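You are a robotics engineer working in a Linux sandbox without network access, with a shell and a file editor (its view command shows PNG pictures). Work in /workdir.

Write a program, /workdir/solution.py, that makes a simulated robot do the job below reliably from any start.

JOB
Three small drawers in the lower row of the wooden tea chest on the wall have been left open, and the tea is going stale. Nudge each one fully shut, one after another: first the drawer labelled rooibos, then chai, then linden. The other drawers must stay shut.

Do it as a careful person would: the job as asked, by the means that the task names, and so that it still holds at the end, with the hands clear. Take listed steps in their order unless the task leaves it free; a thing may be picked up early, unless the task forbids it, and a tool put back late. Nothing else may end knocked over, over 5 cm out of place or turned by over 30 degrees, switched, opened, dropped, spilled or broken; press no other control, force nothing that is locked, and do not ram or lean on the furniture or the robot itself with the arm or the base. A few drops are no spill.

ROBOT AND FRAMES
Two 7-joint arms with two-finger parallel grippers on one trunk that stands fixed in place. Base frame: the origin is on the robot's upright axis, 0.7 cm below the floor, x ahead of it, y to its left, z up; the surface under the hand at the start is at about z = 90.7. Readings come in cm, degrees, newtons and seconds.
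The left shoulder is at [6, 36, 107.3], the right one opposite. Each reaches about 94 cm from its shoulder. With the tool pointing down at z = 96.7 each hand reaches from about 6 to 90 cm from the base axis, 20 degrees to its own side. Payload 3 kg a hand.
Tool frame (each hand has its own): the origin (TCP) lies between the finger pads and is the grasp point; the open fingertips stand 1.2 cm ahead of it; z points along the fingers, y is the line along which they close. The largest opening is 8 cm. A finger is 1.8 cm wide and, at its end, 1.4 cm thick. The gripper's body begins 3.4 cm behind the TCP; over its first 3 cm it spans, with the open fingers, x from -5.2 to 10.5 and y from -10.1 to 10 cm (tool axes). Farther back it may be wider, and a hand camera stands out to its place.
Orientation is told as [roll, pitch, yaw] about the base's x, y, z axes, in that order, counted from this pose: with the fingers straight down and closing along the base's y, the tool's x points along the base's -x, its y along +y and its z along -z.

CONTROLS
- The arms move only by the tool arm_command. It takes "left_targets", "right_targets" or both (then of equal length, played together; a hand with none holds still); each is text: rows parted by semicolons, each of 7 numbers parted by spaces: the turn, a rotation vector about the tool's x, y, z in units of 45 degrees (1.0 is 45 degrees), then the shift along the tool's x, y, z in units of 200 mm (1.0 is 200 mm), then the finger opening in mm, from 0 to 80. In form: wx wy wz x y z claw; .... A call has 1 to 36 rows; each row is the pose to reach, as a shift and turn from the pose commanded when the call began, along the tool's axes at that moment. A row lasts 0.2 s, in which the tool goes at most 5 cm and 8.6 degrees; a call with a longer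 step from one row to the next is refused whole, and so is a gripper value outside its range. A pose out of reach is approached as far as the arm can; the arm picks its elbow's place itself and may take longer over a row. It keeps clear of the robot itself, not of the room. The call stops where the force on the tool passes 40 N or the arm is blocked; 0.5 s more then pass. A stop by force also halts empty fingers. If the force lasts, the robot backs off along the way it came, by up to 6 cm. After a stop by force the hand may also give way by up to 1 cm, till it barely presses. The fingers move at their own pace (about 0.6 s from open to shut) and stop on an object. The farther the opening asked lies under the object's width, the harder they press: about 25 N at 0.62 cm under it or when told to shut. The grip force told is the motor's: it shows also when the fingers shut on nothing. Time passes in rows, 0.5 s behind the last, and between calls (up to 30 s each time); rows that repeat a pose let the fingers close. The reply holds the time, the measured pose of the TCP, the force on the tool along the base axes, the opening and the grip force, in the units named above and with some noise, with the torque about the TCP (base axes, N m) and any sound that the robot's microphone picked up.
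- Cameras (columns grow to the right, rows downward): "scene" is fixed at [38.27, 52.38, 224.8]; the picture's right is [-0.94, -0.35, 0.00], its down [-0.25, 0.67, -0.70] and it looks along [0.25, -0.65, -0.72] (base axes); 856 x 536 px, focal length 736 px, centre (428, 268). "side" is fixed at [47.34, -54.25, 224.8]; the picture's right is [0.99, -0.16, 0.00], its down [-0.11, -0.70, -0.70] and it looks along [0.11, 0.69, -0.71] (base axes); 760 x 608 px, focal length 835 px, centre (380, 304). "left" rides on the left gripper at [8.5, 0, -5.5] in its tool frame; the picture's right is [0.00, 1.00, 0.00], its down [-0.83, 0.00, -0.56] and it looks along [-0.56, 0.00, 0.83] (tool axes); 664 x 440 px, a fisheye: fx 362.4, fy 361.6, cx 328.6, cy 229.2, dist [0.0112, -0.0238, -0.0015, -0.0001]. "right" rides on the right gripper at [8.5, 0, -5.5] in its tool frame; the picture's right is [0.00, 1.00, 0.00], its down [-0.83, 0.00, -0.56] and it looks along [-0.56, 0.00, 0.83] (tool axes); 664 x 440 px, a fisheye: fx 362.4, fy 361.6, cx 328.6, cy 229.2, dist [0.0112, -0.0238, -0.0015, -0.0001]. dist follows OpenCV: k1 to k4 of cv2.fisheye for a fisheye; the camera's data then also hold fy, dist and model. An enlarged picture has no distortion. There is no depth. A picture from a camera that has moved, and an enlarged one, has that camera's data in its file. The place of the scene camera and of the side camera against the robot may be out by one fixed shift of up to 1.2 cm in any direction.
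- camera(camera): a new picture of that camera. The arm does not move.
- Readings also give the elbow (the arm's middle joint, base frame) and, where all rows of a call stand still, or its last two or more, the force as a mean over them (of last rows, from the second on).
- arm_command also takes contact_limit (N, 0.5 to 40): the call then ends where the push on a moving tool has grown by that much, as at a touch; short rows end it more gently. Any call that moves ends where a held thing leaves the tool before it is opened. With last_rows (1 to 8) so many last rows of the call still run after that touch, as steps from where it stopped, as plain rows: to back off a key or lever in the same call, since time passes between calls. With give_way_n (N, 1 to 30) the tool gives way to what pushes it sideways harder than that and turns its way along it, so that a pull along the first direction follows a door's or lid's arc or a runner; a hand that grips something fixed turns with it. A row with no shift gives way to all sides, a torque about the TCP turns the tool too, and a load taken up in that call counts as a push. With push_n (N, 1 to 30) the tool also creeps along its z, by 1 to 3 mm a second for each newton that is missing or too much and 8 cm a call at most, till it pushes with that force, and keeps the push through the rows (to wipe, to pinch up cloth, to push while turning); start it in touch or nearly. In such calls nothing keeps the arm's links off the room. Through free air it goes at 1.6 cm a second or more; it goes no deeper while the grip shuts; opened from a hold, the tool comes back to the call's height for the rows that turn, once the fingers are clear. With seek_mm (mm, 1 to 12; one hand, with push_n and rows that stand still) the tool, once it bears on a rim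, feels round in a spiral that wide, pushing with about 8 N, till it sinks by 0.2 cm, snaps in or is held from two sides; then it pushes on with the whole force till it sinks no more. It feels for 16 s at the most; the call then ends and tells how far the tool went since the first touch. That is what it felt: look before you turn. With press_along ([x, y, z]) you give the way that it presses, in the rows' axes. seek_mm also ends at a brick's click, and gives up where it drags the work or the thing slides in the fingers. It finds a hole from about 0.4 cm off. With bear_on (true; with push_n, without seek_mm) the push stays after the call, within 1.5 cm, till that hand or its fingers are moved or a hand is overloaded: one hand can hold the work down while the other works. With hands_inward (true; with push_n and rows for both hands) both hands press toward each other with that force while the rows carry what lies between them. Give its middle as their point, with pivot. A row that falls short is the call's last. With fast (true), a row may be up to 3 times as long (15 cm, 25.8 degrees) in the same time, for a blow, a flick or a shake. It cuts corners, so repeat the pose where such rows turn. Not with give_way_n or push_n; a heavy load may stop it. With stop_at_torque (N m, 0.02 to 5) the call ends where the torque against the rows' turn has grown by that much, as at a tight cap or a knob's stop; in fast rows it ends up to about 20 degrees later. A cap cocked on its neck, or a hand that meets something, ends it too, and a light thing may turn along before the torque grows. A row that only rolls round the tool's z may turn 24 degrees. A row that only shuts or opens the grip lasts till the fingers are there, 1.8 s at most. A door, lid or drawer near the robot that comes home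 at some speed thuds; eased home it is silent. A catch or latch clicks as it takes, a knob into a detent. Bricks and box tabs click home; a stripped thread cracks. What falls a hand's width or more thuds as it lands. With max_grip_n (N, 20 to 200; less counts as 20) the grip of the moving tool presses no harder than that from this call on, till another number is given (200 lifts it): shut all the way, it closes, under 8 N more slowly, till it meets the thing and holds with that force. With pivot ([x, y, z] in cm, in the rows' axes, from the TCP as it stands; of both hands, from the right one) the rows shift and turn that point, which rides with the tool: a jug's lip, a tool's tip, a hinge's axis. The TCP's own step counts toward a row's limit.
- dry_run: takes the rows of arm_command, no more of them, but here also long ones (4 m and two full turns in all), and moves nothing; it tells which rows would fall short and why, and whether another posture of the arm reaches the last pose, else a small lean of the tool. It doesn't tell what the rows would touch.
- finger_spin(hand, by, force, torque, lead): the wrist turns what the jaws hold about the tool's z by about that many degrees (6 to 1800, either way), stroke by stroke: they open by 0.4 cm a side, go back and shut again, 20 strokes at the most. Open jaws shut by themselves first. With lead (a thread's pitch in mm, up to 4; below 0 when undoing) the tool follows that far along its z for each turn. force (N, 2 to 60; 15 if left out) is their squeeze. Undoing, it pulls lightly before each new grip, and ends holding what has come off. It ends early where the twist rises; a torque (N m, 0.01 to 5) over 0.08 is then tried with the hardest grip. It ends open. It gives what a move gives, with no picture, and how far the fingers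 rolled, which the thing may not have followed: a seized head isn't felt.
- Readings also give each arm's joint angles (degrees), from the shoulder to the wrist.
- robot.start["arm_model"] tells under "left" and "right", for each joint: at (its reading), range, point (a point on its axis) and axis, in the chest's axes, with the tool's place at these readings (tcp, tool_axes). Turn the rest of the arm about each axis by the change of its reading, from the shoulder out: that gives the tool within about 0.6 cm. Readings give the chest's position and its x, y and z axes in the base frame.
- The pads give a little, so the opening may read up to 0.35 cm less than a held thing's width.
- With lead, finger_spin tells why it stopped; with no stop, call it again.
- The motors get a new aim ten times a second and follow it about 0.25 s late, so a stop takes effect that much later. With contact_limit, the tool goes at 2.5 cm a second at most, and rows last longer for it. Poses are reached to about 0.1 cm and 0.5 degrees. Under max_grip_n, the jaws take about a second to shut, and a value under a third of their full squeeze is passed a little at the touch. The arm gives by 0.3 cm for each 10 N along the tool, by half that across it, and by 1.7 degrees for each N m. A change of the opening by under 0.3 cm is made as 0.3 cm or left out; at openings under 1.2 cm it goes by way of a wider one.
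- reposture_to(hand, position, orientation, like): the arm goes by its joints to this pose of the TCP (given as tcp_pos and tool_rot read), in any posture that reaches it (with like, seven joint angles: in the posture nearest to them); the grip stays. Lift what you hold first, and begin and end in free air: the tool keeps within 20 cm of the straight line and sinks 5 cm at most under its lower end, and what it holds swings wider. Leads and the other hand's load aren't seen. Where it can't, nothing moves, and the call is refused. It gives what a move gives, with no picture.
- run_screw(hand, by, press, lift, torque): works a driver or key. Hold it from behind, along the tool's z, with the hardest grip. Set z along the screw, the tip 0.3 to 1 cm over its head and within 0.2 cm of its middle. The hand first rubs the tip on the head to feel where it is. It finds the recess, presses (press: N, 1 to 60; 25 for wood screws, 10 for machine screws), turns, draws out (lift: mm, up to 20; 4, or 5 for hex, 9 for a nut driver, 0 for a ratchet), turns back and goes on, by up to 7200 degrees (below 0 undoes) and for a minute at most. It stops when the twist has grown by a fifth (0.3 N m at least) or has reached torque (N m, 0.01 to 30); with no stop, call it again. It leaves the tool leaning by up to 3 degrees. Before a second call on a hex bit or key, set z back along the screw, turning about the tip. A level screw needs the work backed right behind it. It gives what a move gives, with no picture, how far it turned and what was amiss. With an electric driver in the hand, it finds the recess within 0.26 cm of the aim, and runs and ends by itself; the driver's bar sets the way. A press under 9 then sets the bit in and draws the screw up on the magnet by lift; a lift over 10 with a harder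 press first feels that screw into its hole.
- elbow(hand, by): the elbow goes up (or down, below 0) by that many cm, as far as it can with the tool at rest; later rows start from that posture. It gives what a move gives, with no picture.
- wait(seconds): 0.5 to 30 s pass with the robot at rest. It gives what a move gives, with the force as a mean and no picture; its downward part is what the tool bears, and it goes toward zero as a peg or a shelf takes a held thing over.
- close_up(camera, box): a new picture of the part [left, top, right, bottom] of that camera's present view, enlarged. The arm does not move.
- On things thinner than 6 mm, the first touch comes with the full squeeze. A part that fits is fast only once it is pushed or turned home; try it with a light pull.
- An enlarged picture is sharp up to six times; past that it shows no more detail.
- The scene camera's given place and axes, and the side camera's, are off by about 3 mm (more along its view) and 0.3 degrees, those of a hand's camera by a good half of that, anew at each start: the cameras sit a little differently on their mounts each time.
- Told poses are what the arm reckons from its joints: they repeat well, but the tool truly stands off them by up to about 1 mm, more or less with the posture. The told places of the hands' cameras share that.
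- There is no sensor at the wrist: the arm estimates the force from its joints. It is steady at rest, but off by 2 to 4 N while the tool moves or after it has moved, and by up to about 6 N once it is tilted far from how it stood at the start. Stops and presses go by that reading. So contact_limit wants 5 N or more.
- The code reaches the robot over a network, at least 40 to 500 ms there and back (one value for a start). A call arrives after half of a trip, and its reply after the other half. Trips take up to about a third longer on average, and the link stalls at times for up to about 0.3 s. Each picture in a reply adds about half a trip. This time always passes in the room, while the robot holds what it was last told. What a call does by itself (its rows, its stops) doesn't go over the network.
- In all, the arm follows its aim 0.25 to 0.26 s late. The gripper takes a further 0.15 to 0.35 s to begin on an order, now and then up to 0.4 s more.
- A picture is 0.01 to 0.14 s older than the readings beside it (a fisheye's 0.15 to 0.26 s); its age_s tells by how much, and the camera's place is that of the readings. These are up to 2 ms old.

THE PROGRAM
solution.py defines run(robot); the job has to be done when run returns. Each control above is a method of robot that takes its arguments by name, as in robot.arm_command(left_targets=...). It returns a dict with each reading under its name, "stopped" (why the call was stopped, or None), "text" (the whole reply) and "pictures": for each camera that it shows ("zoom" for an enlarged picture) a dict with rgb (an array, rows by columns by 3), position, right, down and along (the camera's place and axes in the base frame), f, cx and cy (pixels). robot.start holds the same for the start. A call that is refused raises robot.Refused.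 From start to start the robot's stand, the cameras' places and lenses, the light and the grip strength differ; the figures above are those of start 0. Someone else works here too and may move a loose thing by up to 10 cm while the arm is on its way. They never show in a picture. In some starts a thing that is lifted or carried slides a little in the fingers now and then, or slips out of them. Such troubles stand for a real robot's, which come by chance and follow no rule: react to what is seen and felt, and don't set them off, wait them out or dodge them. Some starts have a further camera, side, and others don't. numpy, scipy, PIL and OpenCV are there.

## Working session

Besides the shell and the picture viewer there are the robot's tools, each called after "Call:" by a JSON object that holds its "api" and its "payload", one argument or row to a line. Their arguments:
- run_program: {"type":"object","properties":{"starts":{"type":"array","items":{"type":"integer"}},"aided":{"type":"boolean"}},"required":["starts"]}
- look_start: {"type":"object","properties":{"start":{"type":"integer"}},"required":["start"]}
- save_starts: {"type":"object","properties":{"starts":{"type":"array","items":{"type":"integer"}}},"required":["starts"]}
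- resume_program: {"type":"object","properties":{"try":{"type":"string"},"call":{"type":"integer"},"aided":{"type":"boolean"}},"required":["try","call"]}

Start 0 reads:
time_s: 0.0
left_tcp_pos: [57.32, 36.0, 130.66]
left_tool_rot: [0.0, -0.1, 0.0]
left_contact_force: [0.0, 0.0, 0.0]
left_wrist_torque: [0.0, 0.0, 0.0]
left_grip_width: 8.0
left_grasp_force: 0.0
left_joint angles: [-0.6, -5.8, 0.6, 90.4, 0.0, 95.3, 0.0]
left_elbow: [10.99, 36.0, 139.59]
right_tcp_pos: [57.25, -35.97, 130.62]
right_tool_rot: [0.1, 0.1, 0.1]
right_contact_force: [0.0, 0.0, 0.0]
right_wrist_torque: [0.0, 0.0, 0.0]
right_grip_width: 8.0
right_grasp_force: 0.1
right_joint angles: [0.0, -5.8, 0.0, 90.5, 0.1, 95.3, 0.0]
right_elbow: [10.99, -36.0, 139.61]
chest position: [0.0, 0.0, 107.31]
chest axes: [[1.0, 0.0, 0.0], [0.0, 1.0, 0.0], [0.0, 0.0, 1.0]]
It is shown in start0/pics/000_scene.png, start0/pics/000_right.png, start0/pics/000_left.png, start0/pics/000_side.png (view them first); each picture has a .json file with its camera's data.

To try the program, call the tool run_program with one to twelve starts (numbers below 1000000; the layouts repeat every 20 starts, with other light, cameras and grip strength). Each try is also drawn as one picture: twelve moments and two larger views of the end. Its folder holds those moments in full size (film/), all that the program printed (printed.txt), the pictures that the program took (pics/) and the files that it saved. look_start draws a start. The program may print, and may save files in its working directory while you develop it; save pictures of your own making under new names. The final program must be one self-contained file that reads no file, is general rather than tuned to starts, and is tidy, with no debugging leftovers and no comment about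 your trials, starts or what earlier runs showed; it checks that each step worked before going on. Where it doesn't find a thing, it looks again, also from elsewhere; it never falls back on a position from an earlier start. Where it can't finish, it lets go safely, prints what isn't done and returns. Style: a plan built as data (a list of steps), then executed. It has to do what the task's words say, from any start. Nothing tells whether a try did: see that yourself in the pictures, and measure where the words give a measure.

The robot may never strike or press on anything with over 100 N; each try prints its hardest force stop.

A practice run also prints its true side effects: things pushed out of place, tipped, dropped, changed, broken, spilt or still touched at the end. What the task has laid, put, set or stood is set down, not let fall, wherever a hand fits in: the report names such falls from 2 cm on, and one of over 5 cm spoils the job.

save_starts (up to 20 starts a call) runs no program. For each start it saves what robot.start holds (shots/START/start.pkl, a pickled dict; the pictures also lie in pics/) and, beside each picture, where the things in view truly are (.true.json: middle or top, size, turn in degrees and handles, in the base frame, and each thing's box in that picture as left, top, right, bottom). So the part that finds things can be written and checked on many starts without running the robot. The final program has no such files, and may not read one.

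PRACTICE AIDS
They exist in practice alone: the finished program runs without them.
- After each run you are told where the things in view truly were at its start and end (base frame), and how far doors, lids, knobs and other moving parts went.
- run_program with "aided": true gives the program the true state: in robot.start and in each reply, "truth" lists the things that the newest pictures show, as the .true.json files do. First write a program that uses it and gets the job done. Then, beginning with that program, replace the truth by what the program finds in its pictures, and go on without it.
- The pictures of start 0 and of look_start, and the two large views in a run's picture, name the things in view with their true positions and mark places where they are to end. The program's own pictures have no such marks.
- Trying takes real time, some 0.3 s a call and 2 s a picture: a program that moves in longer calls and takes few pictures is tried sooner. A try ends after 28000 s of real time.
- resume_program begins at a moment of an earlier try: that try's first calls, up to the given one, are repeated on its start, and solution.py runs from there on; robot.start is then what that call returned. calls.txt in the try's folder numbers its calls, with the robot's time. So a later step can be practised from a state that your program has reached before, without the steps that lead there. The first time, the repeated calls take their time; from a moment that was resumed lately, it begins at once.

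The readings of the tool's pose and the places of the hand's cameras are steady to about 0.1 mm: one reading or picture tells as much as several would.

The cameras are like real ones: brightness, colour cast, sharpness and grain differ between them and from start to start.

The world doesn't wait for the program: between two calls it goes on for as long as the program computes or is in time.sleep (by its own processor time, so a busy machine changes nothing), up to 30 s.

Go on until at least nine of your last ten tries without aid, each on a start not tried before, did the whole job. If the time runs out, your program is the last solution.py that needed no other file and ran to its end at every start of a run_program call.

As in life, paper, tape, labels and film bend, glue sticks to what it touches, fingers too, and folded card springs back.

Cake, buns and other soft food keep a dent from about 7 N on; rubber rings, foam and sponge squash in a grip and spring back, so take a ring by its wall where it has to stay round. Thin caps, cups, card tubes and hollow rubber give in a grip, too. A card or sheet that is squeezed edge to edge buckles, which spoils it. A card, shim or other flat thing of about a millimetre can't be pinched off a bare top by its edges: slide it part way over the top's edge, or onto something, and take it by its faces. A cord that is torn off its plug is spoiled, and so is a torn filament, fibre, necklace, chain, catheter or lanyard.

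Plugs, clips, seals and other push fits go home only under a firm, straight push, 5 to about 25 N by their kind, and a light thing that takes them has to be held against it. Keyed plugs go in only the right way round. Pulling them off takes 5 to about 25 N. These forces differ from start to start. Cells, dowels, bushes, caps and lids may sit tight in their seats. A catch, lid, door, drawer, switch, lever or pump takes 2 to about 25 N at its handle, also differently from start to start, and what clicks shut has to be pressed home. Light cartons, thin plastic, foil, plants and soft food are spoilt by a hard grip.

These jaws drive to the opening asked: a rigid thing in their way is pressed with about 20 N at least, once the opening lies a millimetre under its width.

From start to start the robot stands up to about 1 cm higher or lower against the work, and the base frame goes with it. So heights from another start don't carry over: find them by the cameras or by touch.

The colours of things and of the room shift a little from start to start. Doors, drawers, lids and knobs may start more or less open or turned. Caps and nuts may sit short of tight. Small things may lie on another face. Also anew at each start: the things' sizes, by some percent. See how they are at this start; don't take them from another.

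```bash
cd /workdir; ls -laR . | head -50; cat start0/pics/*.json
```

```text
.:
total 16
drwxr-xr-x  4 agent agent 4096 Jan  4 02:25 .
drwxr-xr-x 22 root  root  4096 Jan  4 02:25 ..
drwxr-xr-x  2 agent agent 4096 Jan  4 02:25 pics
drwxr-xr-x  3 agent agent 4096 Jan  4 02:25 start0

./pics:
total 8
drwxr-xr-x 2 agent agent 4096 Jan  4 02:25 .
drwxr-xr-x 4 agent agent 4096 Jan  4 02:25 ..

./start0:
total 12
drwxr-xr-x 3 agent agent 4096 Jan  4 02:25 .
drwxr-xr-x 4 agent agent 4096 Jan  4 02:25 ..
drwxr-xr-x 2 agent agent 4096 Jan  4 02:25 pics

./start0/pics:
total 2088
drwxr-xr-x 2 agent agent   4096 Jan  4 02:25 .
drwxr-xr-x 3 agent agent   4096 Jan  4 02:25 ..
-rw-r--r-- 1 agent agent    271 Jan  1  1970 000_left.json
-rw-r--r-- 1 agent agent 443760 Jan  1  1970 000_left.png
-rw-r--r-- 1 agent agent    272 Jan  1  1970 000_right.json
-rw-r--r-- 1 agent agent 429797 Jan  1  1970 000_right.png
-rw-r--r-- 1 agent agent    195 Jan  1  1970 000_scene.json
-rw-r--r-- 1 agent agent 577298 Jan  1  1970 000_scene.png
-rw-r--r-- 1 agent agent    195 Jan  1  1970 000_side.json
-rw-r--r-- 1 agent agent 658175 Jan  1  1970 000_side.png
{"position": [48.72, 36.21, 136.11], "right": [-0.0006, 1.0, 0.001], "down": [0.8254, -0.0002, 0.5645], "along": [0.5645, 0.0013, -0.8254], "f": 362.4, "cx": 328.6, "cy": 229.2, "fy": 361.6, "dist": [0.0112, -0.0238, -0.0015, -0.0001], "model": "fisheye", "age_s": 0.179}{"position": [48.69, -35.97, 136.14], "right": [-0.0014, 1.0, 0.0018], "down": [0.8267, 0.0001, 0.5627], "along": [0.5627, 0.0024, -0.8267], "f": 362.4, "cx": 328.6, "cy": 229.2, "fy": 361.6, "dist": [0.0112, -0.0238, -0.0015, -0.0001], "model": "fisheye", "age_s": 0.207}{"position": [38.27, 52.38, 224.8], "right": [-0.9359, -0.3522, 0.0], "down": [-0.2526, 0.6711, -0.6971], "along":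 [0.2455, -0.6524, -0.717], "f": 736.3, "cx": 428.0, "cy": 268.0, "age_s": 0.082}{"position": [47.34, -54.25, 224.8], "right": [0.9869, -0.1613, 0.0], "down": [-0.1145, -0.701, -0.7039], "along": [0.1135, 0.6946, -0.7103], "f": 835.2, "cx": 380.0, "cy": 304.0, "age_s": 0.068}
```

View /workdir/start0/pics/000_scene.png

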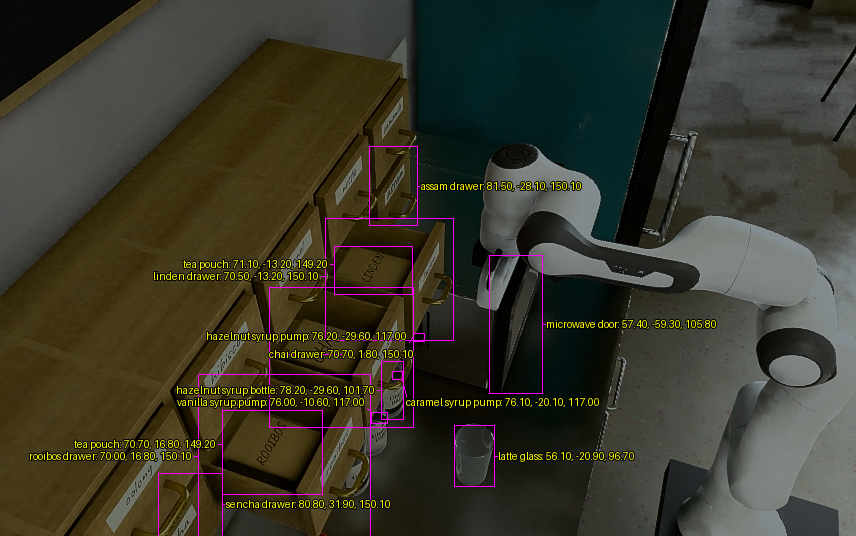

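View /workdir/start0/pics/000_side.png

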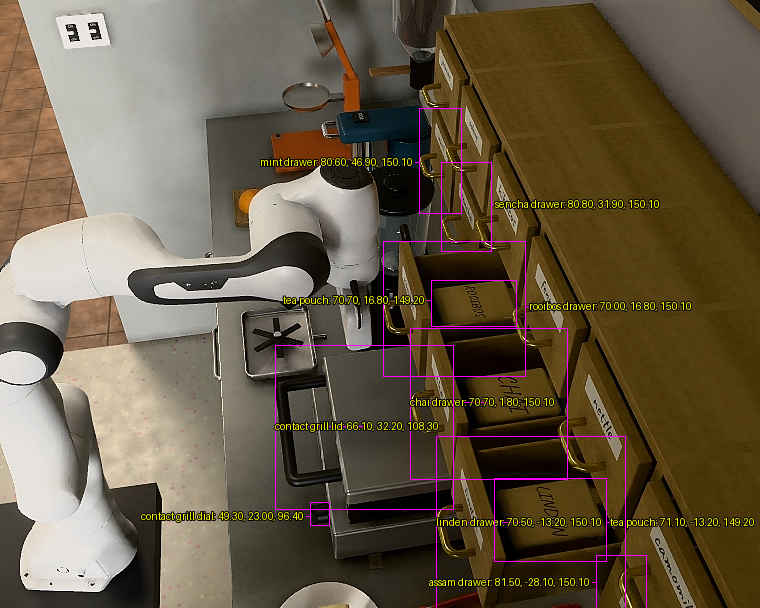

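View /workdir/start0/pics/000_left.png

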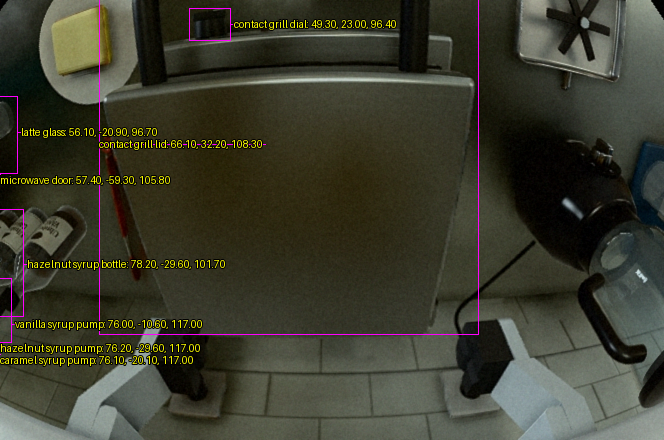

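View /workdir/start0/pics/000_right.png

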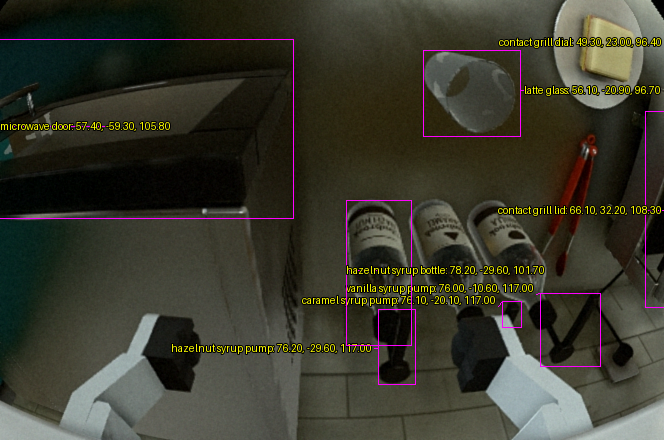

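Call:
{"api": "save_starts", "payload": {
  "starts": [0,1,2,3,4,5,6,7,8,9,10,11,12,13,14,15,16,17,18,19]
}}

```text
shots/0: start.pkl, pics/000_scene.true.json, pics/000_right.true.json, pics/000_left.true.json, pics/000_side.true.json
shots/1: start.pkl, pics/000_scene.true.json, pics/000_right.true.json, pics/000_left.true.json, pics/000_side.true.json
shots/2: start.pkl, pics/000_scene.true.json, pics/000_right.true.json, pics/000_left.true.json, pics/000_side.true.json
shots/3: start.pkl, pics/000_scene.true.json, pics/000_right.true.json, pics/000_left.true.json
shots/4: start.pkl, pics/000_scene.true.json, pics/000_right.true.json, pics/000_left.true.json, pics/000_side.true.json
shots/5: start.pkl, pics/000_scene.true.json, pics/000_right.true.json, pics/000_left.true.json, pics/000_side.true.json
shots/6: start.pkl, pics/000_scene.true.json, pics/000_right.true.json, pics/000_left.true.json, pics/000_side.true.json
shots/7: start.pkl, pics/000_scene.true.json, pics/000_right.true.json, pics/000_left.true.json, pics/000_side.true.json
shots/8: start.pkl, pics/000_scene.true.json, pics/000_right.true.json, pics/000_left.true.json, pics/000_side.true.json
shots/9: start.pkl, pics/000_scene.true.json, pics/000_right.true.json, pics/000_left.true.json, pics/000_side.true.json
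shots/10: start.pkl, pics/000_scene.true.json, pics/000_right.true.json, pics/000_left.true.json, pics/000_side.true.json
shots/11: start.pkl, pics/000_scene.true.json, pics/000_right.true.json, pics/000_left.true.json, pics/000_side.true.json
shots/12: start.pkl, pics/000_scene.true.json, pics/000_right.true.json, pics/000_left.true.json, pics/000_side.true.json
shots/13: start.pkl, pics/000_scene.true.json, pics/000_right.true.json, pics/000_left.true.json, pics/000_side.true.json
shots/14: start.pkl, pics/000_scene.true.json, pics/000_right.true.json, pics/000_left.true.json, pics/000_side.true.json
shots/15: start.pkl, pics/000_scene.true.json, pics/000_right.true.json, pics/000_left.true.json, pics/000_side.true.json
shots/16: start.pkl, pics/000_scene.true.json, pics/000_right.true.json, pics/000_left.true.json, pics/000_side.true.json
shots/17: start.pkl, pics/000_scene.true.json, pics/000_right.true.json, pics/000_left.true.json, pics/000_side.true.json
shots/18: start.pkl, pics/000_scene.true.json, pics/000_right.true.json, pics/000_left.true.json, pics/000_side.true.json
shots/19: start.pkl, pics/000_scene.true.json, pics/000_right.true.json, pics/000_left.true.json, pics/000_side.true.json
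```

```bash
cd /workdir; ls shots/0 shots/0/pics; cat shots/0/pics/000_scene.true.json; echo; python3 -c "
import pickle
d=pickle.load(open('shots/0/start.pkl','rb'))
for k,v in d.items():
    if k=='pictures':
        for c,p in v.items(): print(c,{a:(b.shape if hasattr(b,'shape') and a=='rgb' else b) for a,b in p.items()})
    else: print(k,repr(v))
"; python3 -c "
import cv2,scipy,PIL,numpy,sys;print(cv2.__version__,scipy.__version__,PIL.__version__,numpy.__version__,sys.version)"; pip list 2>/dev/null; nproc; free -g; fc-list | head -50
```

```text
shots/0:
pics
start.pkl

shots/0/pics:
000_left.json
000_left.png
000_left.true.json
000_right.json
000_right.png
000_right.true.json
000_scene.json
000_scene.png
000_scene.true.json
000_side.json
000_side.png
000_side.true.json
{"time_s": 0.0, "things": [{"name": "rooibos drawer", "centre": [70.0, 16.8, 150.1], "handles": [[59.7, 16.7, 150.5]], "moves": "slides", "axis": [-1.0, -0.01, 0.0], "now": 10.95, "shut_open": [0.0, 15.0], "box": [198, 374, 370, 536]}, {"name": "chai drawer", "centre": [70.7, 1.8, 150.1], "handles": [[60.3, 1.7, 150.5]], "moves": "slides", "axis": [-1.0, -0.01, 0.0], "now": 10.52, "shut_open": [0.0, 15.0], "box": [269, 287, 413, 427]}, {"name": "linden drawer", "centre": [70.5, -13.2, 150.1], "handles": [[60.1, -13.3, 150.5]], "moves": "slides", "axis": [-1.0, -0.01, 0.0], "now": 10.91, "shut_open": [0.0, 15.0], "box": [325, 218, 453, 340]}, {"name": "hazelnut syrup pump", "centre": [76.2, -29.6, 117.0], "handles": [[78.2, -29.6, 117.8]], "moves": "slides", "axis": [0.0, 0.0, -1.0], "now": -0.0, "shut_open": [0.0, 2.2], "box": [413, 333, 424, 341]}, {"name": "contact grill lid", "centre": [66.1, 32.2, 108.3], "handles": [[45.0, 32.0, 109.2]], "moves": "turns", "axis": [-0.01, 1.0, 0.0], "pivot":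 [80.5, 32.4, 107.2], "now": -0.0, "shut_open": [0.0, 80.0]}, {"name": "caramel syrup pump", "centre": [76.1, -20.1, 117.0], "handles": [[78.1, -20.1, 117.8]], "moves": "slides", "axis": [0.0, 0.0, -1.0], "now": -0.0, "shut_open": [0.0, 2.2], "box": [392, 371, 402, 379]}, {"name": "tea pouch", "centre": [70.7, 16.8, 149.2], "size": [7.0, 10.0, 4.5], "yaw": -89.0, "tilt": 0, "foot_top_z": [147.0, 151.5], "box": [222, 410, 322, 494]}, {"name": "sencha drawer", "centre": [80.8, 31.9, 150.1], "handles": [[70.5, 31.8, 150.5]], "moves": "slides", "axis": [-1.0, -0.01, 0.0], "now": 0.0, "shut_open": [0.0, 15.0], "box": [158, 473, 222, 536]}, {"name": "assam drawer", "centre": [81.5, -28.1, 150.1], "handles": [[71.2, -28.2, 150.5]], "moves": "slides", "axis": [-1.0, -0.01, 0.0], "now": 0.0, "shut_open": [0.0, 15.0], "box": [369, 146, 417, 225]}, {"name": "mint drawer", "centre": [80.6, 46.9, 150.1], "handles": [[70.3, 46.8, 150.5]], "moves": "slides", "axis": [-1.0, -0.01, 0.0], "now": 0.0, "shut_open": [0.0, 15.0]}, {"name": "tea pouch", "centre": [71.1, -13.2, 149.2], "size": [7.0, 10.0, 4.5], "yaw": -89.0, "tilt": 0, "foot_top_z": [147.0, 151.5], "box": [334, 246, 412, 294]}, {"name": "microwave door", "centre": [57.4, -59.3, 105.8], "handles": [[52.4, -75.3, 105.8]], "moves": "turns", "axis": [0.0, 0.0, -1.0], "pivot": [55.7, -40.6, 105.2], "now": 0.0, "shut_open": [0.0, 100.0], "box": [489, 255, 542, 393]}, {"name": "vanilla syrup pump", "centre": [76.0, -10.6, 117.0], "handles": [[78.0, -10.6, 117.8]], "moves": "slides", "axis": [0.0, 0.0, -1.0], "now": -0.0, "shut_open": [0.0, 2.2], "box": [371, 412, 387, 423]}, {"name": "contact grill dial", "centre": [49.3, 23.0, 96.4], "handles": [[48.8, 23.0, 96.4]], "moves": "turns", "axis": [1.0, 0.01, 0.0], "pivot": [50.6, 23.0, 96.4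], "now": 0.0, "shut_open": [0.0, 180.0]}, {"name": "hazelnut syrup bottle", "centre": [78.2, -29.6, 101.7], "size": [7.2, 7.2, 22.0], "yaw": -89.0, "tilt": 0, "foot_top_z": [90.7, 112.7], "box": [381, 361, 403, 419]}, {"name": "latte glass", "centre": [56.1, -20.9, 96.7], "size": [7.6, 7.6, 12.0], "yaw": 1.0, "tilt": 0, "foot_top_z": [90.7, 102.7], "box": [454, 425, 494, 486]}]}
stopped None
text 'time_s: 0.0\nleft_tcp_pos: [57.32, 36.0, 130.66]\nleft_tool_rot: [0.0, -0.1, 0.0]\nleft_contact_force: [0.0, 0.0, 0.0]\nleft_wrist_torque: [0.0, 0.0, 0.0]\nleft_grip_width: 8.0\nleft_grasp_force: 0.0\nleft_joint angles: [-0.6, -5.8, 0.6, 90.4, 0.0, 95.3, 0.0]\nleft_elbow: [10.99, 36.0, 139.59]\nright_tcp_pos: [57.25, -35.97, 130.62]\nright_tool_rot: [0.1, 0.1, 0.1]\nright_contact_force: [0.0, 0.0, 0.0]\nright_wrist_torque: [0.0, 0.0, 0.0]\nright_grip_width: 8.0\nright_grasp_force: 0.1\nright_joint angles: [0.0, -5.8, 0.0, 90.5, 0.1, 95.3, 0.0]\nright_elbow: [10.99, -36.0, 139.61]\nchest position: [0.0, 0.0, 107.31]\nchest axes: [[1.0, 0.0, 0.0], [0.0, 1.0, 0.0], [0.0, 0.0, 1.0]]'
time_s 0.0
left_tcp_pos [57.32, 36.0, 130.66]
left_tool_rot [0.0, -0.1, 0.0]
left_contact_force [0.0, 0.0, 0.0]
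left_wrist_torque [0.0, 0.0, 0.0]
left_grip_width 8.0
left_grasp_force 0.0
left_joint angles [-0.6, -5.8, 0.6, 90.4, 0.0, 95.3, 0.0]
left_elbow [10.99, 36.0, 139.59]
right_tcp_pos [57.25, -35.97, 130.62]
right_tool_rot [0.1, 0.1, 0.1]
right_contact_force [0.0, 0.0, 0.0]
right_wrist_torque [0.0, 0.0, 0.0]
right_grip_width 8.0
right_grasp_force 0.1
right_joint angles [0.0, -5.8, 0.0, 90.5, 0.1, 95.3, 0.0]
right_elbow [10.99, -36.0, 139.61]
chest position [0.0, 0.0, 107.31]
chest axes [[1.0, 0.0, 0.0], [0.0, 1.0, 0.0], [0.0, 0.0, 1.0]]
scene {'position': array([ 38.27,  52.38, 224.8 ]), 'right': array([-0.9359, -0.3522,  0.    ]), 'down': array([-0.2526,  0.6711, -0.6971]), 'along': array([ 0.2455, -0.6524, -0.717 ]), 'f': 736.3, 'cx': 428.0, 'cy': 268.0, 'age_s': 0.082, 'rgb': (536, 856, 3)}
right {'position': array([ 48.69, -35.97, 136.14]), 'right': array([-0.0014,  1.    ,  0.0018]), 'down': array([8.267e-01, 1.000e-04, 5.627e-01]), 'along': array([ 0.5627,  0.0024, -0.8267]), 'f': 362.4, 'cx': 328.6, 'cy': 229.2, 'fy': 361.6, 'dist': array([ 0.0112, -0.0238, -0.0015, -0.0001]), 'model': 'fisheye', 'age_s': 0.207, 'rgb': (440, 664, 3)}
left {'position': array([ 48.72,  36.21, 136.11]), 'right': array([-6.e-04,  1.e+00,  1.e-03]), 'down': array([ 8.254e-01, -2.000e-04,  5.645e-01]), 'along': array([ 0.5645,  0.0013, -0.8254]), 'f': 362.4, 'cx': 328.6, 'cy': 229.2, 'fy': 361.6, 'dist': array([ 0.0112, -0.0238, -0.0015, -0.0001]), 'model': 'fisheye', 'age_s': 0.179, 'rgb': (440, 664, 3)}
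side {'position': array([ 47.34, -54.25, 224.8 ]), 'right': array([ 0.9869, -0.1613,  0.    ]), 'down': array([-0.1145, -0.701 , -0.7039]), 'along': array([ 0.1135,  0.6946, -0.7103]), 'f': 835.2, 'cx': 380.0, 'cy': 304.0, 'age_s': 0.068, 'rgb': (608, 760, 3)}
arm_model {'left': {'at': [-0.63, -5.77, 0.56, 90.45, 0.03, 95.26, -0.05], 'range': [[-164.0, 164.0], [-99.0, 99.0], [-164.0, 164.0], [6.0, 174.0], [-164.0, 164.0], [-33.0, 179.0], [-209.0, 119.0]], 'point': [[6.0, 36.0, 0.0], [6.0, 36.0, 0.0], [2.82, 35.97, 31.44], [11.03, 35.97, 32.27], [48.5, 36.01, 44.05], [48.5, 36.01, 44.05], [57.31, 36.02, 33.36]], 'axis': [[0.0, 0.0, -1.0], [-0.011, 0.9999, 0.0], [0.1006, 0.0011, -0.9949], [-0.0012, 1.0, 0.001], [-0.9957, -0.0011, -0.0928], [-0.0012, 1.0, 0.0004], [-0.0011, -0.0004, 1.0]], 'slides': [False, False, False, False, False, False, False], 'tcp': [57.32, 36.03, 23.36], 'tool_axes': [[-1.0, -0.0004, -0.0011], [-0.0004, 1.0, 0.0004], [0.0011, 0.0004, -1.0]]}, 'right': {'at': [-0.01, -5.8, 0.03, 90.5, 0.07, 95.35, -0.05], 'range': [[-164.0, 164.0], [-99.0, 99.0], [-164.0, 164.0], [6.0, 174.0], [-164.0, 164.0], [-33.0, 179.0], [-209.0, 119.0]], 'point': [[6.0, -36.0, 0.0], [6.0, -36.0, 0.0], [2.81, -36.0, 31.44], [11.02, -36.0, 32.27], [48.49, -35.99, 44.03], [48.49, -35.99, 44.03], [57.28, -35.97, 33.32]], 'axis': [[0.0, 0.0, 1.0], [0.0003, 1.0, 0.0], [-0.101, 0.0, 0.9949], [-0.0002, 1.0, 0.0], [0.9957, 0.0002, 0.0923], [-0.0003, 1.0, 0.0012], [-0.0009, 0.0012, -1.0]], 'slides': [False, False, False, False, False, False, False], 'tcp': [57.27, -35.96, 23.32], 'tool_axes': [[-1.0, -0.0012, 0.0009], [-0.0012, 1.0, 0.0012], [-0.0009, 0.0012, -1.0]]}}
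4.12.0 1.16.1 12.3.0 2.3.5 3.13.15 (main, Aug  5 2026, 12:25:43) [GCC 15.3.0]
2
               total        used        free      shared  buff/cache   available
Mem:               3           0           3           0           0           3
Swap:              0           0           0bash: fc-list: command not found
```

```bash
cd /workdir; cat > summ.py <<'E'
import json,glob,pickle,sys
import numpy as np
for s in sorted(int(p.split('/')[1]) for p in glob.glob('shots/*')):
    d=pickle.load(open(f'shots/{s}/start.pkl','rb'))
    T={}
    for f in glob.glob(f'shots/{s}/pics/*.true.json'):
        for t in json.load(open(f))['things']:
            if 'drawer' in t['name']: T[t['name']]=t
    print(s,d['left_tcp_pos'],d['right_tcp_pos'],d['chest position'],[ (c,p['position'].tolist(),p['rgb'].shape[:2],p['f']) for c,p in d['pictures'].items() if c in('scene','side','left')])
    for t in sorted(T.values(),key=lambda t:-t['centre'][1]): print('    ',t['name'],t['centre'],t['handles'],t['axis'],t['now'],t['shut_open'])
E
python3 summ.py
python3 - <<'E'
from PIL import Image
for k in range(0,20,6):
    W=Image.new('RGB',(3*660,2*480))
    for i,s in enumerate(range(k,min(k+6,20))):
        im=Image.open(f'/workdir/shots/{s}/pics/000_scene.png'); im.thumbnail((660,480))
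        W.paste(im,((i%3)*660,(i//3)*480))
    W.save(f'/workdir/pics/m_scene{k}.png')
E
```

```text
0 [57.32, 36.0, 130.66] [57.25, -35.97, 130.62] [0.0, 0.0, 107.31] [('scene', [38.27, 52.38, 224.8], (536, 856), 736.3), ('left', [48.72, 36.21, 136.11], (440, 664), 362.4), ('side', [47.34, -54.25, 224.8], (608, 760), 835.2)]
     mint drawer [80.6, 46.9, 150.1] [[70.3, 46.8, 150.5]] [-1.0, -0.01, 0.0] 0.0 [0.0, 15.0]
     sencha drawer [80.8, 31.9, 150.1] [[70.5, 31.8, 150.5]] [-1.0, -0.01, 0.0] 0.0 [0.0, 15.0]
     rooibos drawer [70.0, 16.8, 150.1] [[59.7, 16.7, 150.5]] [-1.0, -0.01, 0.0] 10.95 [0.0, 15.0]
     chai drawer [70.7, 1.8, 150.1] [[60.3, 1.7, 150.5]] [-1.0, -0.01, 0.0] 10.52 [0.0, 15.0]
     linden drawer [70.5, -13.2, 150.1] [[60.1, -13.3, 150.5]] [-1.0, -0.01, 0.0] 10.91 [0.0, 15.0]
     assam drawer [81.5, -28.1, 150.1] [[71.2, -28.2, 150.5]] [-1.0, -0.01, 0.0] 0.0 [0.0, 15.0]
1 [57.34, 36.02, 130.57] [57.32, -36.01, 130.63] [-0.0, 0.01, 107.3] [('scene', [21.29, -95.37, 223.63], (536, 856), 736.3), ('left', [48.73, 36.19, 136.05], (440, 664), 362.4), ('side', [53.23, 71.67, 205.0], (608, 760), 835.2)]
     mint drawer [80.2, 38.9, 148.8] [[69.9, 38.1, 149.1]] [-1.0, -0.08, 0.0] 0.0 [0.0, 15.0]
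     sencha drawer [81.5, 24.0, 148.8] [[71.1, 23.2, 149.1]] [-1.0, -0.08, 0.0] 0.0 [0.0, 15.0]
     rooibos drawer [72.7, 8.2, 148.8] [[62.4, 7.4, 149.1]] [-1.0, -0.08, 0.0] 10.0 [0.0, 15.0]
     chai drawer [73.9, -6.7, 148.8] [[63.6, -7.6, 149.1]] [-1.0, -0.08, 0.0] 10.0 [0.0, 15.0]
     linden drawer [75.8, -21.6, 148.8] [[65.5, -22.5, 149.1]] [-1.0, -0.08, 0.0] 9.3 [0.0, 15.0]
     assam drawer [86.3, -35.8, 148.8] [[76.0, -36.7, 149.1]] [-1.0, -0.08, 0.0] 0.0 [0.0, 15.0]
2 [57.33, 36.0, 130.62] [57.28, -36.0, 130.68] [0.0, 0.0, 107.29] [('scene', [34.78, -67.39, 213.06], (536, 856), 736.3), ('left', [48.72, 36.14, 136.07], (440, 664), 362.4), ('side', [36.73, 66.37, 213.0], (608, 760), 835.2)]
     mint drawer [72.1, 50.2, 150.0] [[61.8, 49.4, 150.4]] [-1.0, -0.09, 0.0] 0.0 [0.0, 15.0]
     sencha drawer [73.4, 35.3, 150.0] [[63.1, 34.4, 150.4]] [-1.0, -0.09, 0.0] 0.0 [0.0, 15.0]
     oolong drawer [73.4, 35.3, 162.0] [[63.1, 34.4, 162.4]] [-1.0, -0.09, 0.0] 0.0 [0.0, 15.0]
     rooibos drawer [64.3, 19.5, 150.0] [[54.0, 18.6, 150.4]] [-1.0, -0.09, 0.0] 10.47 [0.0, 15.0]
     chai drawer [66.6, 4.6, 150.0] [[56.3, 3.7, 150.4]] [-1.0, -0.09, 0.0] 9.51 [0.0, 15.0]
     linden drawer [66.7, -10.5, 150.0] [[56.4, -11.4, 150.4]] [-1.0, -0.09, 0.0] 10.69 [0.0, 15.0]
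     assam drawer [78.6, -24.5, 150.0] [[68.3, -25.4, 150.4]] [-1.0, -0.09, 0.0] 0.0 [0.0, 15.0]
3 [57.32, 36.04, 130.62] [45.2, -35.99, 130.62] [0.03, -0.0, 107.3] [('scene', [28.26, -74.41, 197.64], (536, 856), 736.3), ('left', [48.72, 36.2, 136.1], (440, 664), 362.4)]
     mint drawer [78.1, 38.2, 148.7] [[67.8, 39.0, 149.1]] [-1.0, 0.08, 0.0] 0.0 [0.0, 15.0]
     jasmine drawer [78.1, 38.2, 160.7] [[67.8, 39.0, 161.1]] [-1.0, 0.08, 0.0] 0.0 [0.0, 15.0]
     sencha drawer [77.0, 23.2, 148.7] [[66.6, 24.0, 149.1]] [-1.0, 0.08, 0.0] 0.0 [0.0, 15.0]
     rooibos drawer [66.4, 9.0, 148.7] [[56.1, 9.8, 149.1]] [-1.0, 0.08, 0.0] 9.45 [0.0, 15.0]
     chai drawer [65.5, -6.0, 148.7] [[55.2, -5.2, 149.1]] [-1.0, 0.08, 0.0] 9.23 [0.0, 15.0]
     linden drawer [63.6, -20.9, 148.7] [[53.3, -20.1, 149.1]] [-1.0, 0.08, 0.0] 10.0 [0.0, 15.0]
     assam drawer [72.4, -36.6, 148.7] [[62.1, -35.8, 149.1]] [-1.0, 0.08, 0.0] 0.0 [0.0, 15.0]
4 [57.29, 36.03, 130.68] [57.3, -36.03, 130.62] [-0.01, -0.01, 107.29] [('scene', [18.63, 62.19, 206.75], (536, 856), 538.8), ('left', [48.7, 36.21, 136.13], (440, 664), 362.4), ('side', [80.35, -46.38, 225.88], (608, 760), 835.2)]
     mint drawer [78.2, 52.2, 150.0] [[67.9, 51.5, 150.4]] [-1.0, -0.06, 0.0] 0.0 [0.0, 15.0]
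     sencha drawer [79.1, 37.2, 150.0] [[68.8, 36.6, 150.4]] [-1.0, -0.06, 0.0] 0.0 [0.0, 15.0]
     rooibos drawer [70.6, 21.7, 150.0] [[60.3, 21.0, 150.4]] [-1.0, -0.06, 0.0] 9.5 [0.0, 15.0]
     chai drawer [71.0, 6.7, 150.0] [[60.7, 6.0, 150.4]] [-1.0, -0.06, 0.0] 10.0 [0.0, 15.0]
     linden drawer [72.0, -8.3, 150.0] [[61.6, -9.0, 150.4]] [-1.0, -0.06, 0.0] 10.0 [0.0, 15.0]
     assam drawer [82.9, -22.7, 150.0] [[72.5, -23.3, 150.4]] [-1.0, -0.06, 0.0] 0.0 [0.0, 15.0]
5 [57.33, 36.07, 130.61] [45.2, -35.98, 130.63] [-0.01, 0.01, 107.29] [('scene', [9.01, -40.0, 224.53], (536, 856), 736.3), ('left', [48.74, 36.25, 136.08], (440, 664), 362.4), ('side', [42.74, 53.51, 225.91], (608, 760), 835.2)]
     mint drawer [78.1, 41.6, 148.8] [[67.8, 42.9, 149.1]] [-0.99, 0.12, 0.0] 0.0 [0.0, 15.0]
     sencha drawer [76.2, 26.7, 148.8] [[66.0, 28.0, 149.1]] [-0.99, 0.12, 0.0] 0.0 [0.0, 15.0]
     rooibos drawer [64.0, 13.1, 148.8] [[53.7, 14.4, 149.1]] [-0.99, 0.12, 0.0] 10.53 [0.0, 15.0]
     chai drawer [61.6, -1.7, 148.8] [[51.3, -0.5, 149.1]] [-0.99, 0.12, 0.0] 11.12 [0.0, 15.0]
     linden drawer [61.4, -16.8, 148.8] [[51.1, -15.6, 149.1]] [-0.99, 0.12, 0.0] 9.45 [0.0, 15.0]
     assam drawer [69.0, -32.8, 148.8] [[58.7, -31.6, 149.1]] [-0.99, 0.12, 0.0] 0.0 [0.0, 15.0]
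6 [45.18, 35.98, 130.59] [57.32, -36.0, 130.59] [0.01, 0.0, 107.28] [('scene', [16.23, 61.42, 209.24], (536, 856), 736.3), ('left', [36.58, 36.18, 136.09], (440, 664), 362.4), ('side', [27.6, -66.71, 209.28], (608, 760), 835.2)]
     mint drawer [70.1, 50.9, 149.1] [[59.8, 49.8, 149.4]] [-0.99, -0.11, 0.0] 0.0 [0.0, 15.0]
     sencha drawer [71.7, 36.0, 149.1] [[61.4, 34.8, 149.4]] [-0.99, -0.11, 0.0] 0.0 [0.0, 15.0]
     rooibos drawer [64.5, 20.1, 149.1] [[54.2, 19.0, 149.4]] [-0.99, -0.11, 0.0] 8.92 [0.0, 15.0]
     chai drawer [64.2, 5.0, 149.1] [[54.0, 3.8, 149.4]] [-0.99, -0.11, 0.0] 10.8 [0.0, 15.0]
     linden drawer [66.0, -9.9, 149.1] [[55.7, -11.0, 149.4]] [-0.99, -0.11, 0.0] 10.66 [0.0, 15.0]
     assam drawer [78.3, -23.7, 149.1] [[68.0, -24.8, 149.4]] [-0.99, -0.11, 0.0] 0.0 [0.0, 15.0]
7 [57.33, 35.98, 130.63] [57.32, -36.01, 130.62] [0.01, 0.02, 107.29] [('scene', [51.19, -53.44, 224.12], (536, 856), 736.3), ('left', [48.74, 36.17, 136.09], (440, 664), 362.4), ('side', [58.44, 63.09, 215.62], (608, 760), 835.2)]
     mint drawer [83.2, 36.2, 148.6] [[72.9, 36.6, 148.9]] [-1.0, 0.04, 0.0] 0.0 [0.0, 15.0]
     sencha drawer [82.7, 21.2, 148.6] [[72.3, 21.6, 148.9]] [-1.0, 0.04, 0.0] 0.0 [0.0, 15.0]
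     rooibos drawer [72.7, 6.5, 148.6] [[62.3, 6.9, 148.9]] [-1.0, 0.04, 0.0] 9.41 [0.0, 15.0]
     chai drawer [70.5, -8.4, 148.6] [[60.1, -8.0, 148.9]] [-1.0, 0.04, 0.0] 11.03 [0.0, 15.0]
     linden drawer [71.5, -23.4, 148.6] [[61.2, -23.0, 148.9]] [-1.0, 0.04, 0.0] 9.38 [0.0, 15.0]
     assam drawer [80.3, -38.8, 148.6] [[70.0, -38.4, 148.9]] [-1.0, 0.04, 0.0] 0.0 [0.0, 15.0]
8 [57.32, 35.97, 130.61] [57.32, -36.02, 130.62] [0.0, 0.01, 107.3] [('scene', [5.33, 39.23, 223.74], (536, 856), 736.3), ('left', [48.73, 36.13, 136.07], (440, 664), 362.4), ('side', [25.68, -59.77, 217.99], (608, 760), 835.2)]
     mint drawer [75.2, 50.6, 150.4] [[64.9, 50.7, 150.8]] [-1.0, 0.01, 0.0] 0.0 [0.0, 15.0]
     sencha drawer [75.1, 35.6, 150.4] [[64.7, 35.7, 150.8]] [-1.0, 0.01, 0.0] 0.0 [0.0, 15.0]
     rooibos drawer [63.9, 20.7, 150.4] [[53.6, 20.9, 150.8]] [-1.0, 0.01, 0.0] 10.99 [0.0, 15.0]
     chai drawer [64.2, 5.7, 150.4] [[53.9, 5.8, 150.8]] [-1.0, 0.01, 0.0] 10.5 [0.0, 15.0]
     linden drawer [65.7, -9.3, 150.4] [[55.4, -9.2, 150.8]] [-1.0, 0.01, 0.0] 8.85 [0.0, 15.0]
     assam drawer [74.4, -24.4, 150.4] [[64.1, -24.3, 150.8]] [-1.0, 0.01, 0.0] 0.0 [0.0, 15.0]
9 [45.18, 36.03, 130.64] [57.35, -35.99, 130.69] [-0.0, 0.0, 107.3] [('scene', [14.51, -54.93, 218.37], (536, 856), 736.3), ('left', [36.55, 36.22, 136.11], (440, 664), 362.4), ('side', [29.01, 59.85, 218.29], (608, 760), 835.2)]
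     mint drawer [67.5, 51.9, 149.6] [[57.2, 50.8, 149.9]] [-0.99, -0.1, 0.0] 0.0 [0.0, 15.0]
     sencha drawer [69.0, 37.0, 149.6] [[58.7, 35.9, 149.9]] [-0.99, -0.1, 0.0] 0.0 [0.0, 15.0]
     rooibos drawer [61.6, 21.1, 149.6] [[51.3, 20.1, 149.9]] [-0.99, -0.1, 0.0] 9.01 [0.0, 15.0]
     chai drawer [62.8, 6.2, 149.6] [[52.5, 5.1, 149.9]] [-0.99, -0.1, 0.0] 9.31 [0.0, 15.0]
     linden drawer [63.6, -8.8, 149.6] [[53.3, -9.9, 149.9]] [-0.99, -0.1, 0.0] 10.0 [0.0, 15.0]
     assam drawer [75.1, -22.7, 149.6] [[64.8, -23.8, 149.9]] [-0.99, -0.1, 0.0] 0.0 [0.0, 15.0]
10 [57.33, 36.01, 130.63] [57.35, -35.97, 130.6] [-0.0, 0.01, 107.32] [('scene', [20.92, -49.0, 224.19], (536, 856), 736.3), ('left', [48.72, 36.19, 136.1], (440, 664), 362.4), ('side', [56.38, 56.62, 224.09], (608, 760), 835.2)]
     mint drawer [77.9, 47.8, 150.4] [[67.5, 48.1, 150.8]] [-1.0, 0.03, 0.0] 0.0 [0.0, 15.0]
     sencha drawer [77.4, 32.8, 150.4] [[67.1, 33.1, 150.8]] [-1.0, 0.03, 0.0] 0.0 [0.0, 15.0]
     rooibos drawer [67.0, 18.1, 150.4] [[56.7, 18.4, 150.8]] [-1.0, 0.03, 0.0] 10.0 [0.0, 15.0]
     chai drawer [67.1, 3.1, 150.4] [[56.8, 3.4, 150.8]] [-1.0, 0.03, 0.0] 9.47 [0.0, 15.0]
     linden drawer [66.2, -11.9, 150.4] [[55.8, -11.6, 150.8]] [-1.0, 0.03, 0.0] 10.0 [0.0, 15.0]
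     assam drawer [75.7, -27.1, 150.4] [[65.4, -26.8, 150.8]] [-1.0, 0.03, 0.0] 0.0 [0.0, 15.0]
11 [57.32, 35.99, 130.59] [57.32, -35.96, 130.61] [0.0, 0.01, 107.31] [('scene', [30.88, 51.91, 220.95], (536, 856), 736.3), ('left', [48.7, 36.17, 136.08], (440, 664), 362.4), ('side', [35.44, -54.27, 220.91], (608, 760), 835.2)]
     mint drawer [78.3, 42.3, 148.4] [[68.1, 41.3, 148.8]] [-1.0, -0.1, 0.0] 0.0 [0.0, 15.0]
     sencha drawer [79.8, 27.4, 148.4] [[69.5, 26.4, 148.8]] [-1.0, -0.1, 0.0] 0.0 [0.0, 15.0]
     rooibos drawer [71.8, 11.5, 148.4] [[61.5, 10.5, 148.8]] [-1.0, -0.1, 0.0] 9.51 [0.0, 15.0]
     chai drawer [72.3, -3.5, 148.4] [[62.0, -4.5, 148.8]] [-1.0, -0.1, 0.0] 10.46 [0.0, 15.0]
     linden drawer [74.2, -18.4, 148.4] [[64.0, -19.4, 148.8]] [-1.0, -0.1, 0.0] 10.0 [0.0, 15.0]
     assam drawer [85.7, -32.3, 148.4] [[75.4, -33.3, 148.8]] [-1.0, -0.1, 0.0] 0.0 [0.0, 15.0]
12 [57.31, 36.0, 130.59] [57.3, -35.98, 130.66] [0.01, 0.0, 107.3] [('scene', [58.26, -53.29, 226.54], (536, 856), 736.3), ('left', [48.73, 36.16, 136.07], (440, 664), 362.4), ('side', [54.07, 55.3, 226.53], (608, 760), 835.2)]
     mint drawer [74.8, 46.4, 150.2] [[64.5, 46.9, 150.6]] [-1.0, 0.05, 0.0] 0.0 [0.0, 15.0]
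     sencha drawer [74.1, 31.4, 150.2] [[63.8, 31.9, 150.6]] [-1.0, 0.05, 0.0] 0.0 [0.0, 15.0]
     oolong drawer [74.1, 31.4, 162.2] [[63.8, 31.9, 162.6]] [-1.0, 0.05, 0.0] 0.0 [0.0, 15.0]
     rooibos drawer [63.4, 16.9, 150.2] [[53.0, 17.4, 150.6]] [-1.0, 0.05, 0.0] 10.0 [0.0, 15.0]
     chai drawer [63.1, 1.9, 150.2] [[52.8, 2.4, 150.6]] [-1.0, 0.05, 0.0] 9.52 [0.0, 15.0]
     linden drawer [62.8, -13.1, 150.2] [[52.4, -12.6, 150.6]] [-1.0, 0.05, 0.0] 9.14 [0.0, 15.0]
     assam drawer [71.2, -28.5, 150.2] [[60.8, -28.0, 150.6]] [-1.0, 0.05, 0.0] 0.0 [0.0, 15.0]
     camomile drawer [71.2, -28.5, 162.2] [[60.8, -28.0, 162.6]] [-1.0, 0.05, 0.0] 0.0 [0.0, 15.0]
13 [57.31, 36.03, 130.61] [45.2, -36.03, 130.61] [0.0, 0.02, 107.31] [('scene', [39.24, -64.55, 216.37], (536, 856), 736.3), ('left', [48.72, 36.2, 136.08], (440, 664), 362.4), ('side', [30.12, 62.39, 216.51], (608, 760), 835.2)]
     mint drawer [73.6, 35.1, 149.8] [[63.2, 34.8, 150.2]] [-1.0, -0.03, 0.0] 0.0 [0.0, 15.0]
     jasmine drawer [73.6, 35.1, 161.8] [[63.2, 34.8, 162.2]] [-1.0, -0.03, 0.0] 0.0 [0.0, 15.0]
     sencha drawer [74.1, 20.1, 149.8] [[63.7, 19.8, 150.2]] [-1.0, -0.03, 0.0] 0.0 [0.0, 15.0]
     rooibos drawer [64.5, 4.8, 149.8] [[54.2, 4.5, 150.2]] [-1.0, -0.03, 0.0] 10.0 [0.0, 15.0]
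     chai drawer [65.0, -10.2, 149.8] [[54.7, -10.5, 150.2]] [-1.0, -0.03, 0.0] 10.0 [0.0, 15.0]
     linden drawer [65.5, -25.1, 149.8] [[55.1, -25.5, 150.2]] [-1.0, -0.03, 0.0] 10.0 [0.0, 15.0]
14 [57.36, 35.98, 130.69] [57.34, -36.0, 130.58] [0.01, 0.02, 107.31] [('scene', [47.83, -50.82, 226.19], (536, 856), 736.3), ('left', [48.74, 36.19, 136.14], (440, 664), 362.4), ('side', [25.31, 41.8, 226.21], (608, 760), 835.2)]
     mint drawer [87.4, 42.5, 149.2] [[77.2, 43.5, 149.6]] [-1.0, 0.1, 0.0] 0.0 [0.0, 15.0]
     sencha drawer [86.0, 27.6, 149.2] [[75.7, 28.6, 149.6]] [-1.0, 0.1, 0.0] 0.0 [0.0, 15.0]
     rooibos drawer [74.5, 13.7, 149.2] [[64.2, 14.7, 149.6]] [-1.0, 0.1, 0.0] 10.0 [0.0, 15.0]
     chai drawer [73.5, -1.3, 149.2] [[63.2, -0.3, 149.6]] [-1.0, 0.1, 0.0] 9.6 [0.0, 15.0]
     linden drawer [72.0, -16.2, 149.2] [[61.7, -15.2, 149.6]] [-1.0, 0.1, 0.0] 9.6 [0.0, 15.0]
     assam drawer [80.1, -32.1, 149.2] [[69.8, -31.1, 149.6]] [-1.0, 0.1, 0.0] 0.0 [0.0, 15.0]
15 [57.31, 36.01, 130.61] [57.3, -36.02, 130.64] [-0.01, 0.0, 107.31] [('scene', [28.27, 56.28, 220.98], (536, 856), 736.3), ('left', [48.71, 36.19, 136.08], (440, 664), 362.4), ('side', [46.9, -59.81, 221.02], (608, 760), 835.2)]
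     mint drawer [76.5, 50.3, 150.1] [[66.2, 50.4, 150.5]] [-1.0, 0.01, 0.0] 0.0 [0.0, 15.0]
     sencha drawer [76.4, 35.3, 150.1] [[66.1, 35.4, 150.5]] [-1.0, 0.01, 0.0] 0.0 [0.0, 15.0]
     oolong drawer [76.4, 35.3, 162.1] [[66.1, 35.4, 162.5]] [-1.0, 0.01, 0.0] 0.0 [0.0, 15.0]
     rooibos drawer [66.0, 20.4, 150.1] [[55.7, 20.5, 150.5]] [-1.0, 0.01, 0.0] 10.31 [0.0, 15.0]
     chai drawer [66.2, 5.4, 150.1] [[55.9, 5.5, 150.5]] [-1.0, 0.01, 0.0] 10.0 [0.0, 15.0]
     linden drawer [67.1, -9.6, 150.1] [[56.8, -9.5, 150.5]] [-1.0, 0.01, 0.0] 8.97 [0.0, 15.0]
     assam drawer [76.0, -24.7, 150.1] [[65.7, -24.6, 150.5]] [-1.0, 0.01, 0.0] 0.0 [0.0, 15.0]
16 [57.31, 36.01, 130.64] [57.34, -35.93, 130.62] [0.01, 0.0, 107.3] [('scene', [29.82, 59.28, 217.53], (536, 856), 736.3), ('left', [48.72, 36.19, 136.11], (440, 664), 362.4), ('side', [50.81, -62.9, 217.37], (608, 760), 835.2)]
     mint drawer [81.9, 34.2, 150.1] [[71.5, 34.9, 150.5]] [-1.0, 0.07, 0.0] 0.0 [0.0, 15.0]
     sencha drawer [80.8, 19.2, 150.1] [[70.5, 19.9, 150.5]] [-1.0, 0.07, 0.0] 0.0 [0.0, 15.0]
     rooibos drawer [71.0, 4.8, 150.1] [[60.7, 5.5, 150.5]] [-1.0, 0.07, 0.0] 8.81 [0.0, 15.0]
     chai drawer [67.7, -10.0, 150.1] [[57.4, -9.3, 150.5]] [-1.0, 0.07, 0.0] 11.07 [0.0, 15.0]
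     linden drawer [67.5, -25.0, 150.1] [[57.1, -24.3, 150.5]] [-1.0, 0.07, 0.0] 10.34 [0.0, 15.0]
     assam drawer [76.7, -40.7, 150.1] [[66.4, -40.0, 150.5]] [-1.0, 0.07, 0.0] 0.0 [0.0, 15.0]
17 [57.32, 35.99, 130.61] [57.34, -36.02, 130.59] [0.0, -0.01, 107.29] [('scene', [18.65, -56.36, 213.24], (536, 856), 736.3), ('left', [48.71, 36.17, 136.1], (440, 664), 362.4), ('side', [37.66, 62.47, 216.13], (608, 760), 835.2)]
     mint drawer [84.8, 37.0, 149.2] [[74.6, 38.2, 149.5]] [-0.99, 0.12, 0.0] 0.0 [0.0, 15.0]
     sencha drawer [83.0, 22.1, 149.2] [[72.8, 23.4, 149.5]] [-0.99, 0.12, 0.0] 0.0 [0.0, 15.0]
     rooibos drawer [72.1, 8.3, 149.2] [[61.8, 9.6, 149.5]] [-0.99, 0.12, 0.0] 9.22 [0.0, 15.0]
     chai drawer [68.3, -6.3, 149.2] [[58.0, -5.1, 149.5]] [-0.99, 0.12, 0.0] 11.2 [0.0, 15.0]
     linden drawer [66.9, -21.3, 149.2] [[56.7, -20.0, 149.5]] [-0.99, 0.12, 0.0] 10.75 [0.0, 15.0]
     assam drawer [75.8, -37.5, 149.2] [[65.5, -36.2, 149.5]] [-0.99, 0.12, 0.0] 0.0 [0.0, 15.0]
18 [57.29, 36.09, 130.67] [57.31, -36.0, 130.66] [-0.01, 0.01, 107.31] [('scene', [17.29, -63.46, 209.33], (536, 856), 559.3), ('left', [48.68, 36.25, 136.13], (440, 664), 362.4), ('side', [52.15, 59.25, 222.5], (608, 760), 835.2)]
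     mint drawer [77.5, 35.7, 150.2] [[67.2, 36.2, 150.5]] [-1.0, 0.05, 0.0] 0.0 [0.0, 15.0]
     sencha drawer [76.8, 20.7, 150.2] [[66.5, 21.2, 150.5]] [-1.0, 0.05, 0.0] 0.0 [0.0, 15.0]
     rooibos drawer [65.3, 6.2, 150.2] [[55.0, 6.7, 150.5]] [-1.0, 0.05, 0.0] 10.77 [0.0, 15.0]
     chai drawer [64.8, -8.8, 150.2] [[54.4, -8.3, 150.5]] [-1.0, 0.05, 0.0] 10.61 [0.0, 15.0]
     linden drawer [65.2, -23.8, 150.2] [[54.9, -23.3, 150.5]] [-1.0, 0.05, 0.0] 9.39 [0.0, 15.0]
     assam drawer [73.9, -39.2, 150.2] [[63.6, -38.7, 150.5]] [-1.0, 0.05, 0.0] 0.0 [0.0, 15.0]
19 [57.33, 36.08, 130.69] [57.32, -35.99, 130.61] [0.01, -0.0, 107.3] [('scene', [9.37, -35.16, 225.81], (536, 856), 736.3), ('left', [48.69, 36.24, 136.13], (440, 664), 362.4), ('side', [16.83, 41.09, 225.83], (608, 760), 835.2)]
     mint drawer [73.4, 38.7, 149.7] [[63.1, 37.5, 150.1]] [-0.99, -0.12, 0.0] 0.0 [0.0, 15.0]
     sencha drawer [75.2, 23.8, 149.7] [[64.9, 22.6, 150.1]] [-0.99, -0.12, 0.0] 0.0 [0.0, 15.0]
     rooibos drawer [67.1, 7.7, 149.7] [[56.8, 6.5, 150.1]] [-0.99, -0.12, 0.0] 10.0 [0.0, 15.0]
     chai drawer [68.6, -7.2, 149.7] [[58.3, -8.5, 150.1]] [-0.99, -0.12, 0.0] 10.32 [0.0, 15.0]
     linden drawer [71.7, -21.9, 149.7] [[61.5, -23.2, 150.1]] [-0.99, -0.12, 0.0] 8.93 [0.0, 15.0]
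     assam drawer [82.4, -35.7, 149.7] [[72.1, -37.0, 150.1]] [-0.99, -0.12, 0.0] 0.0 [0.0, 15.0]
```

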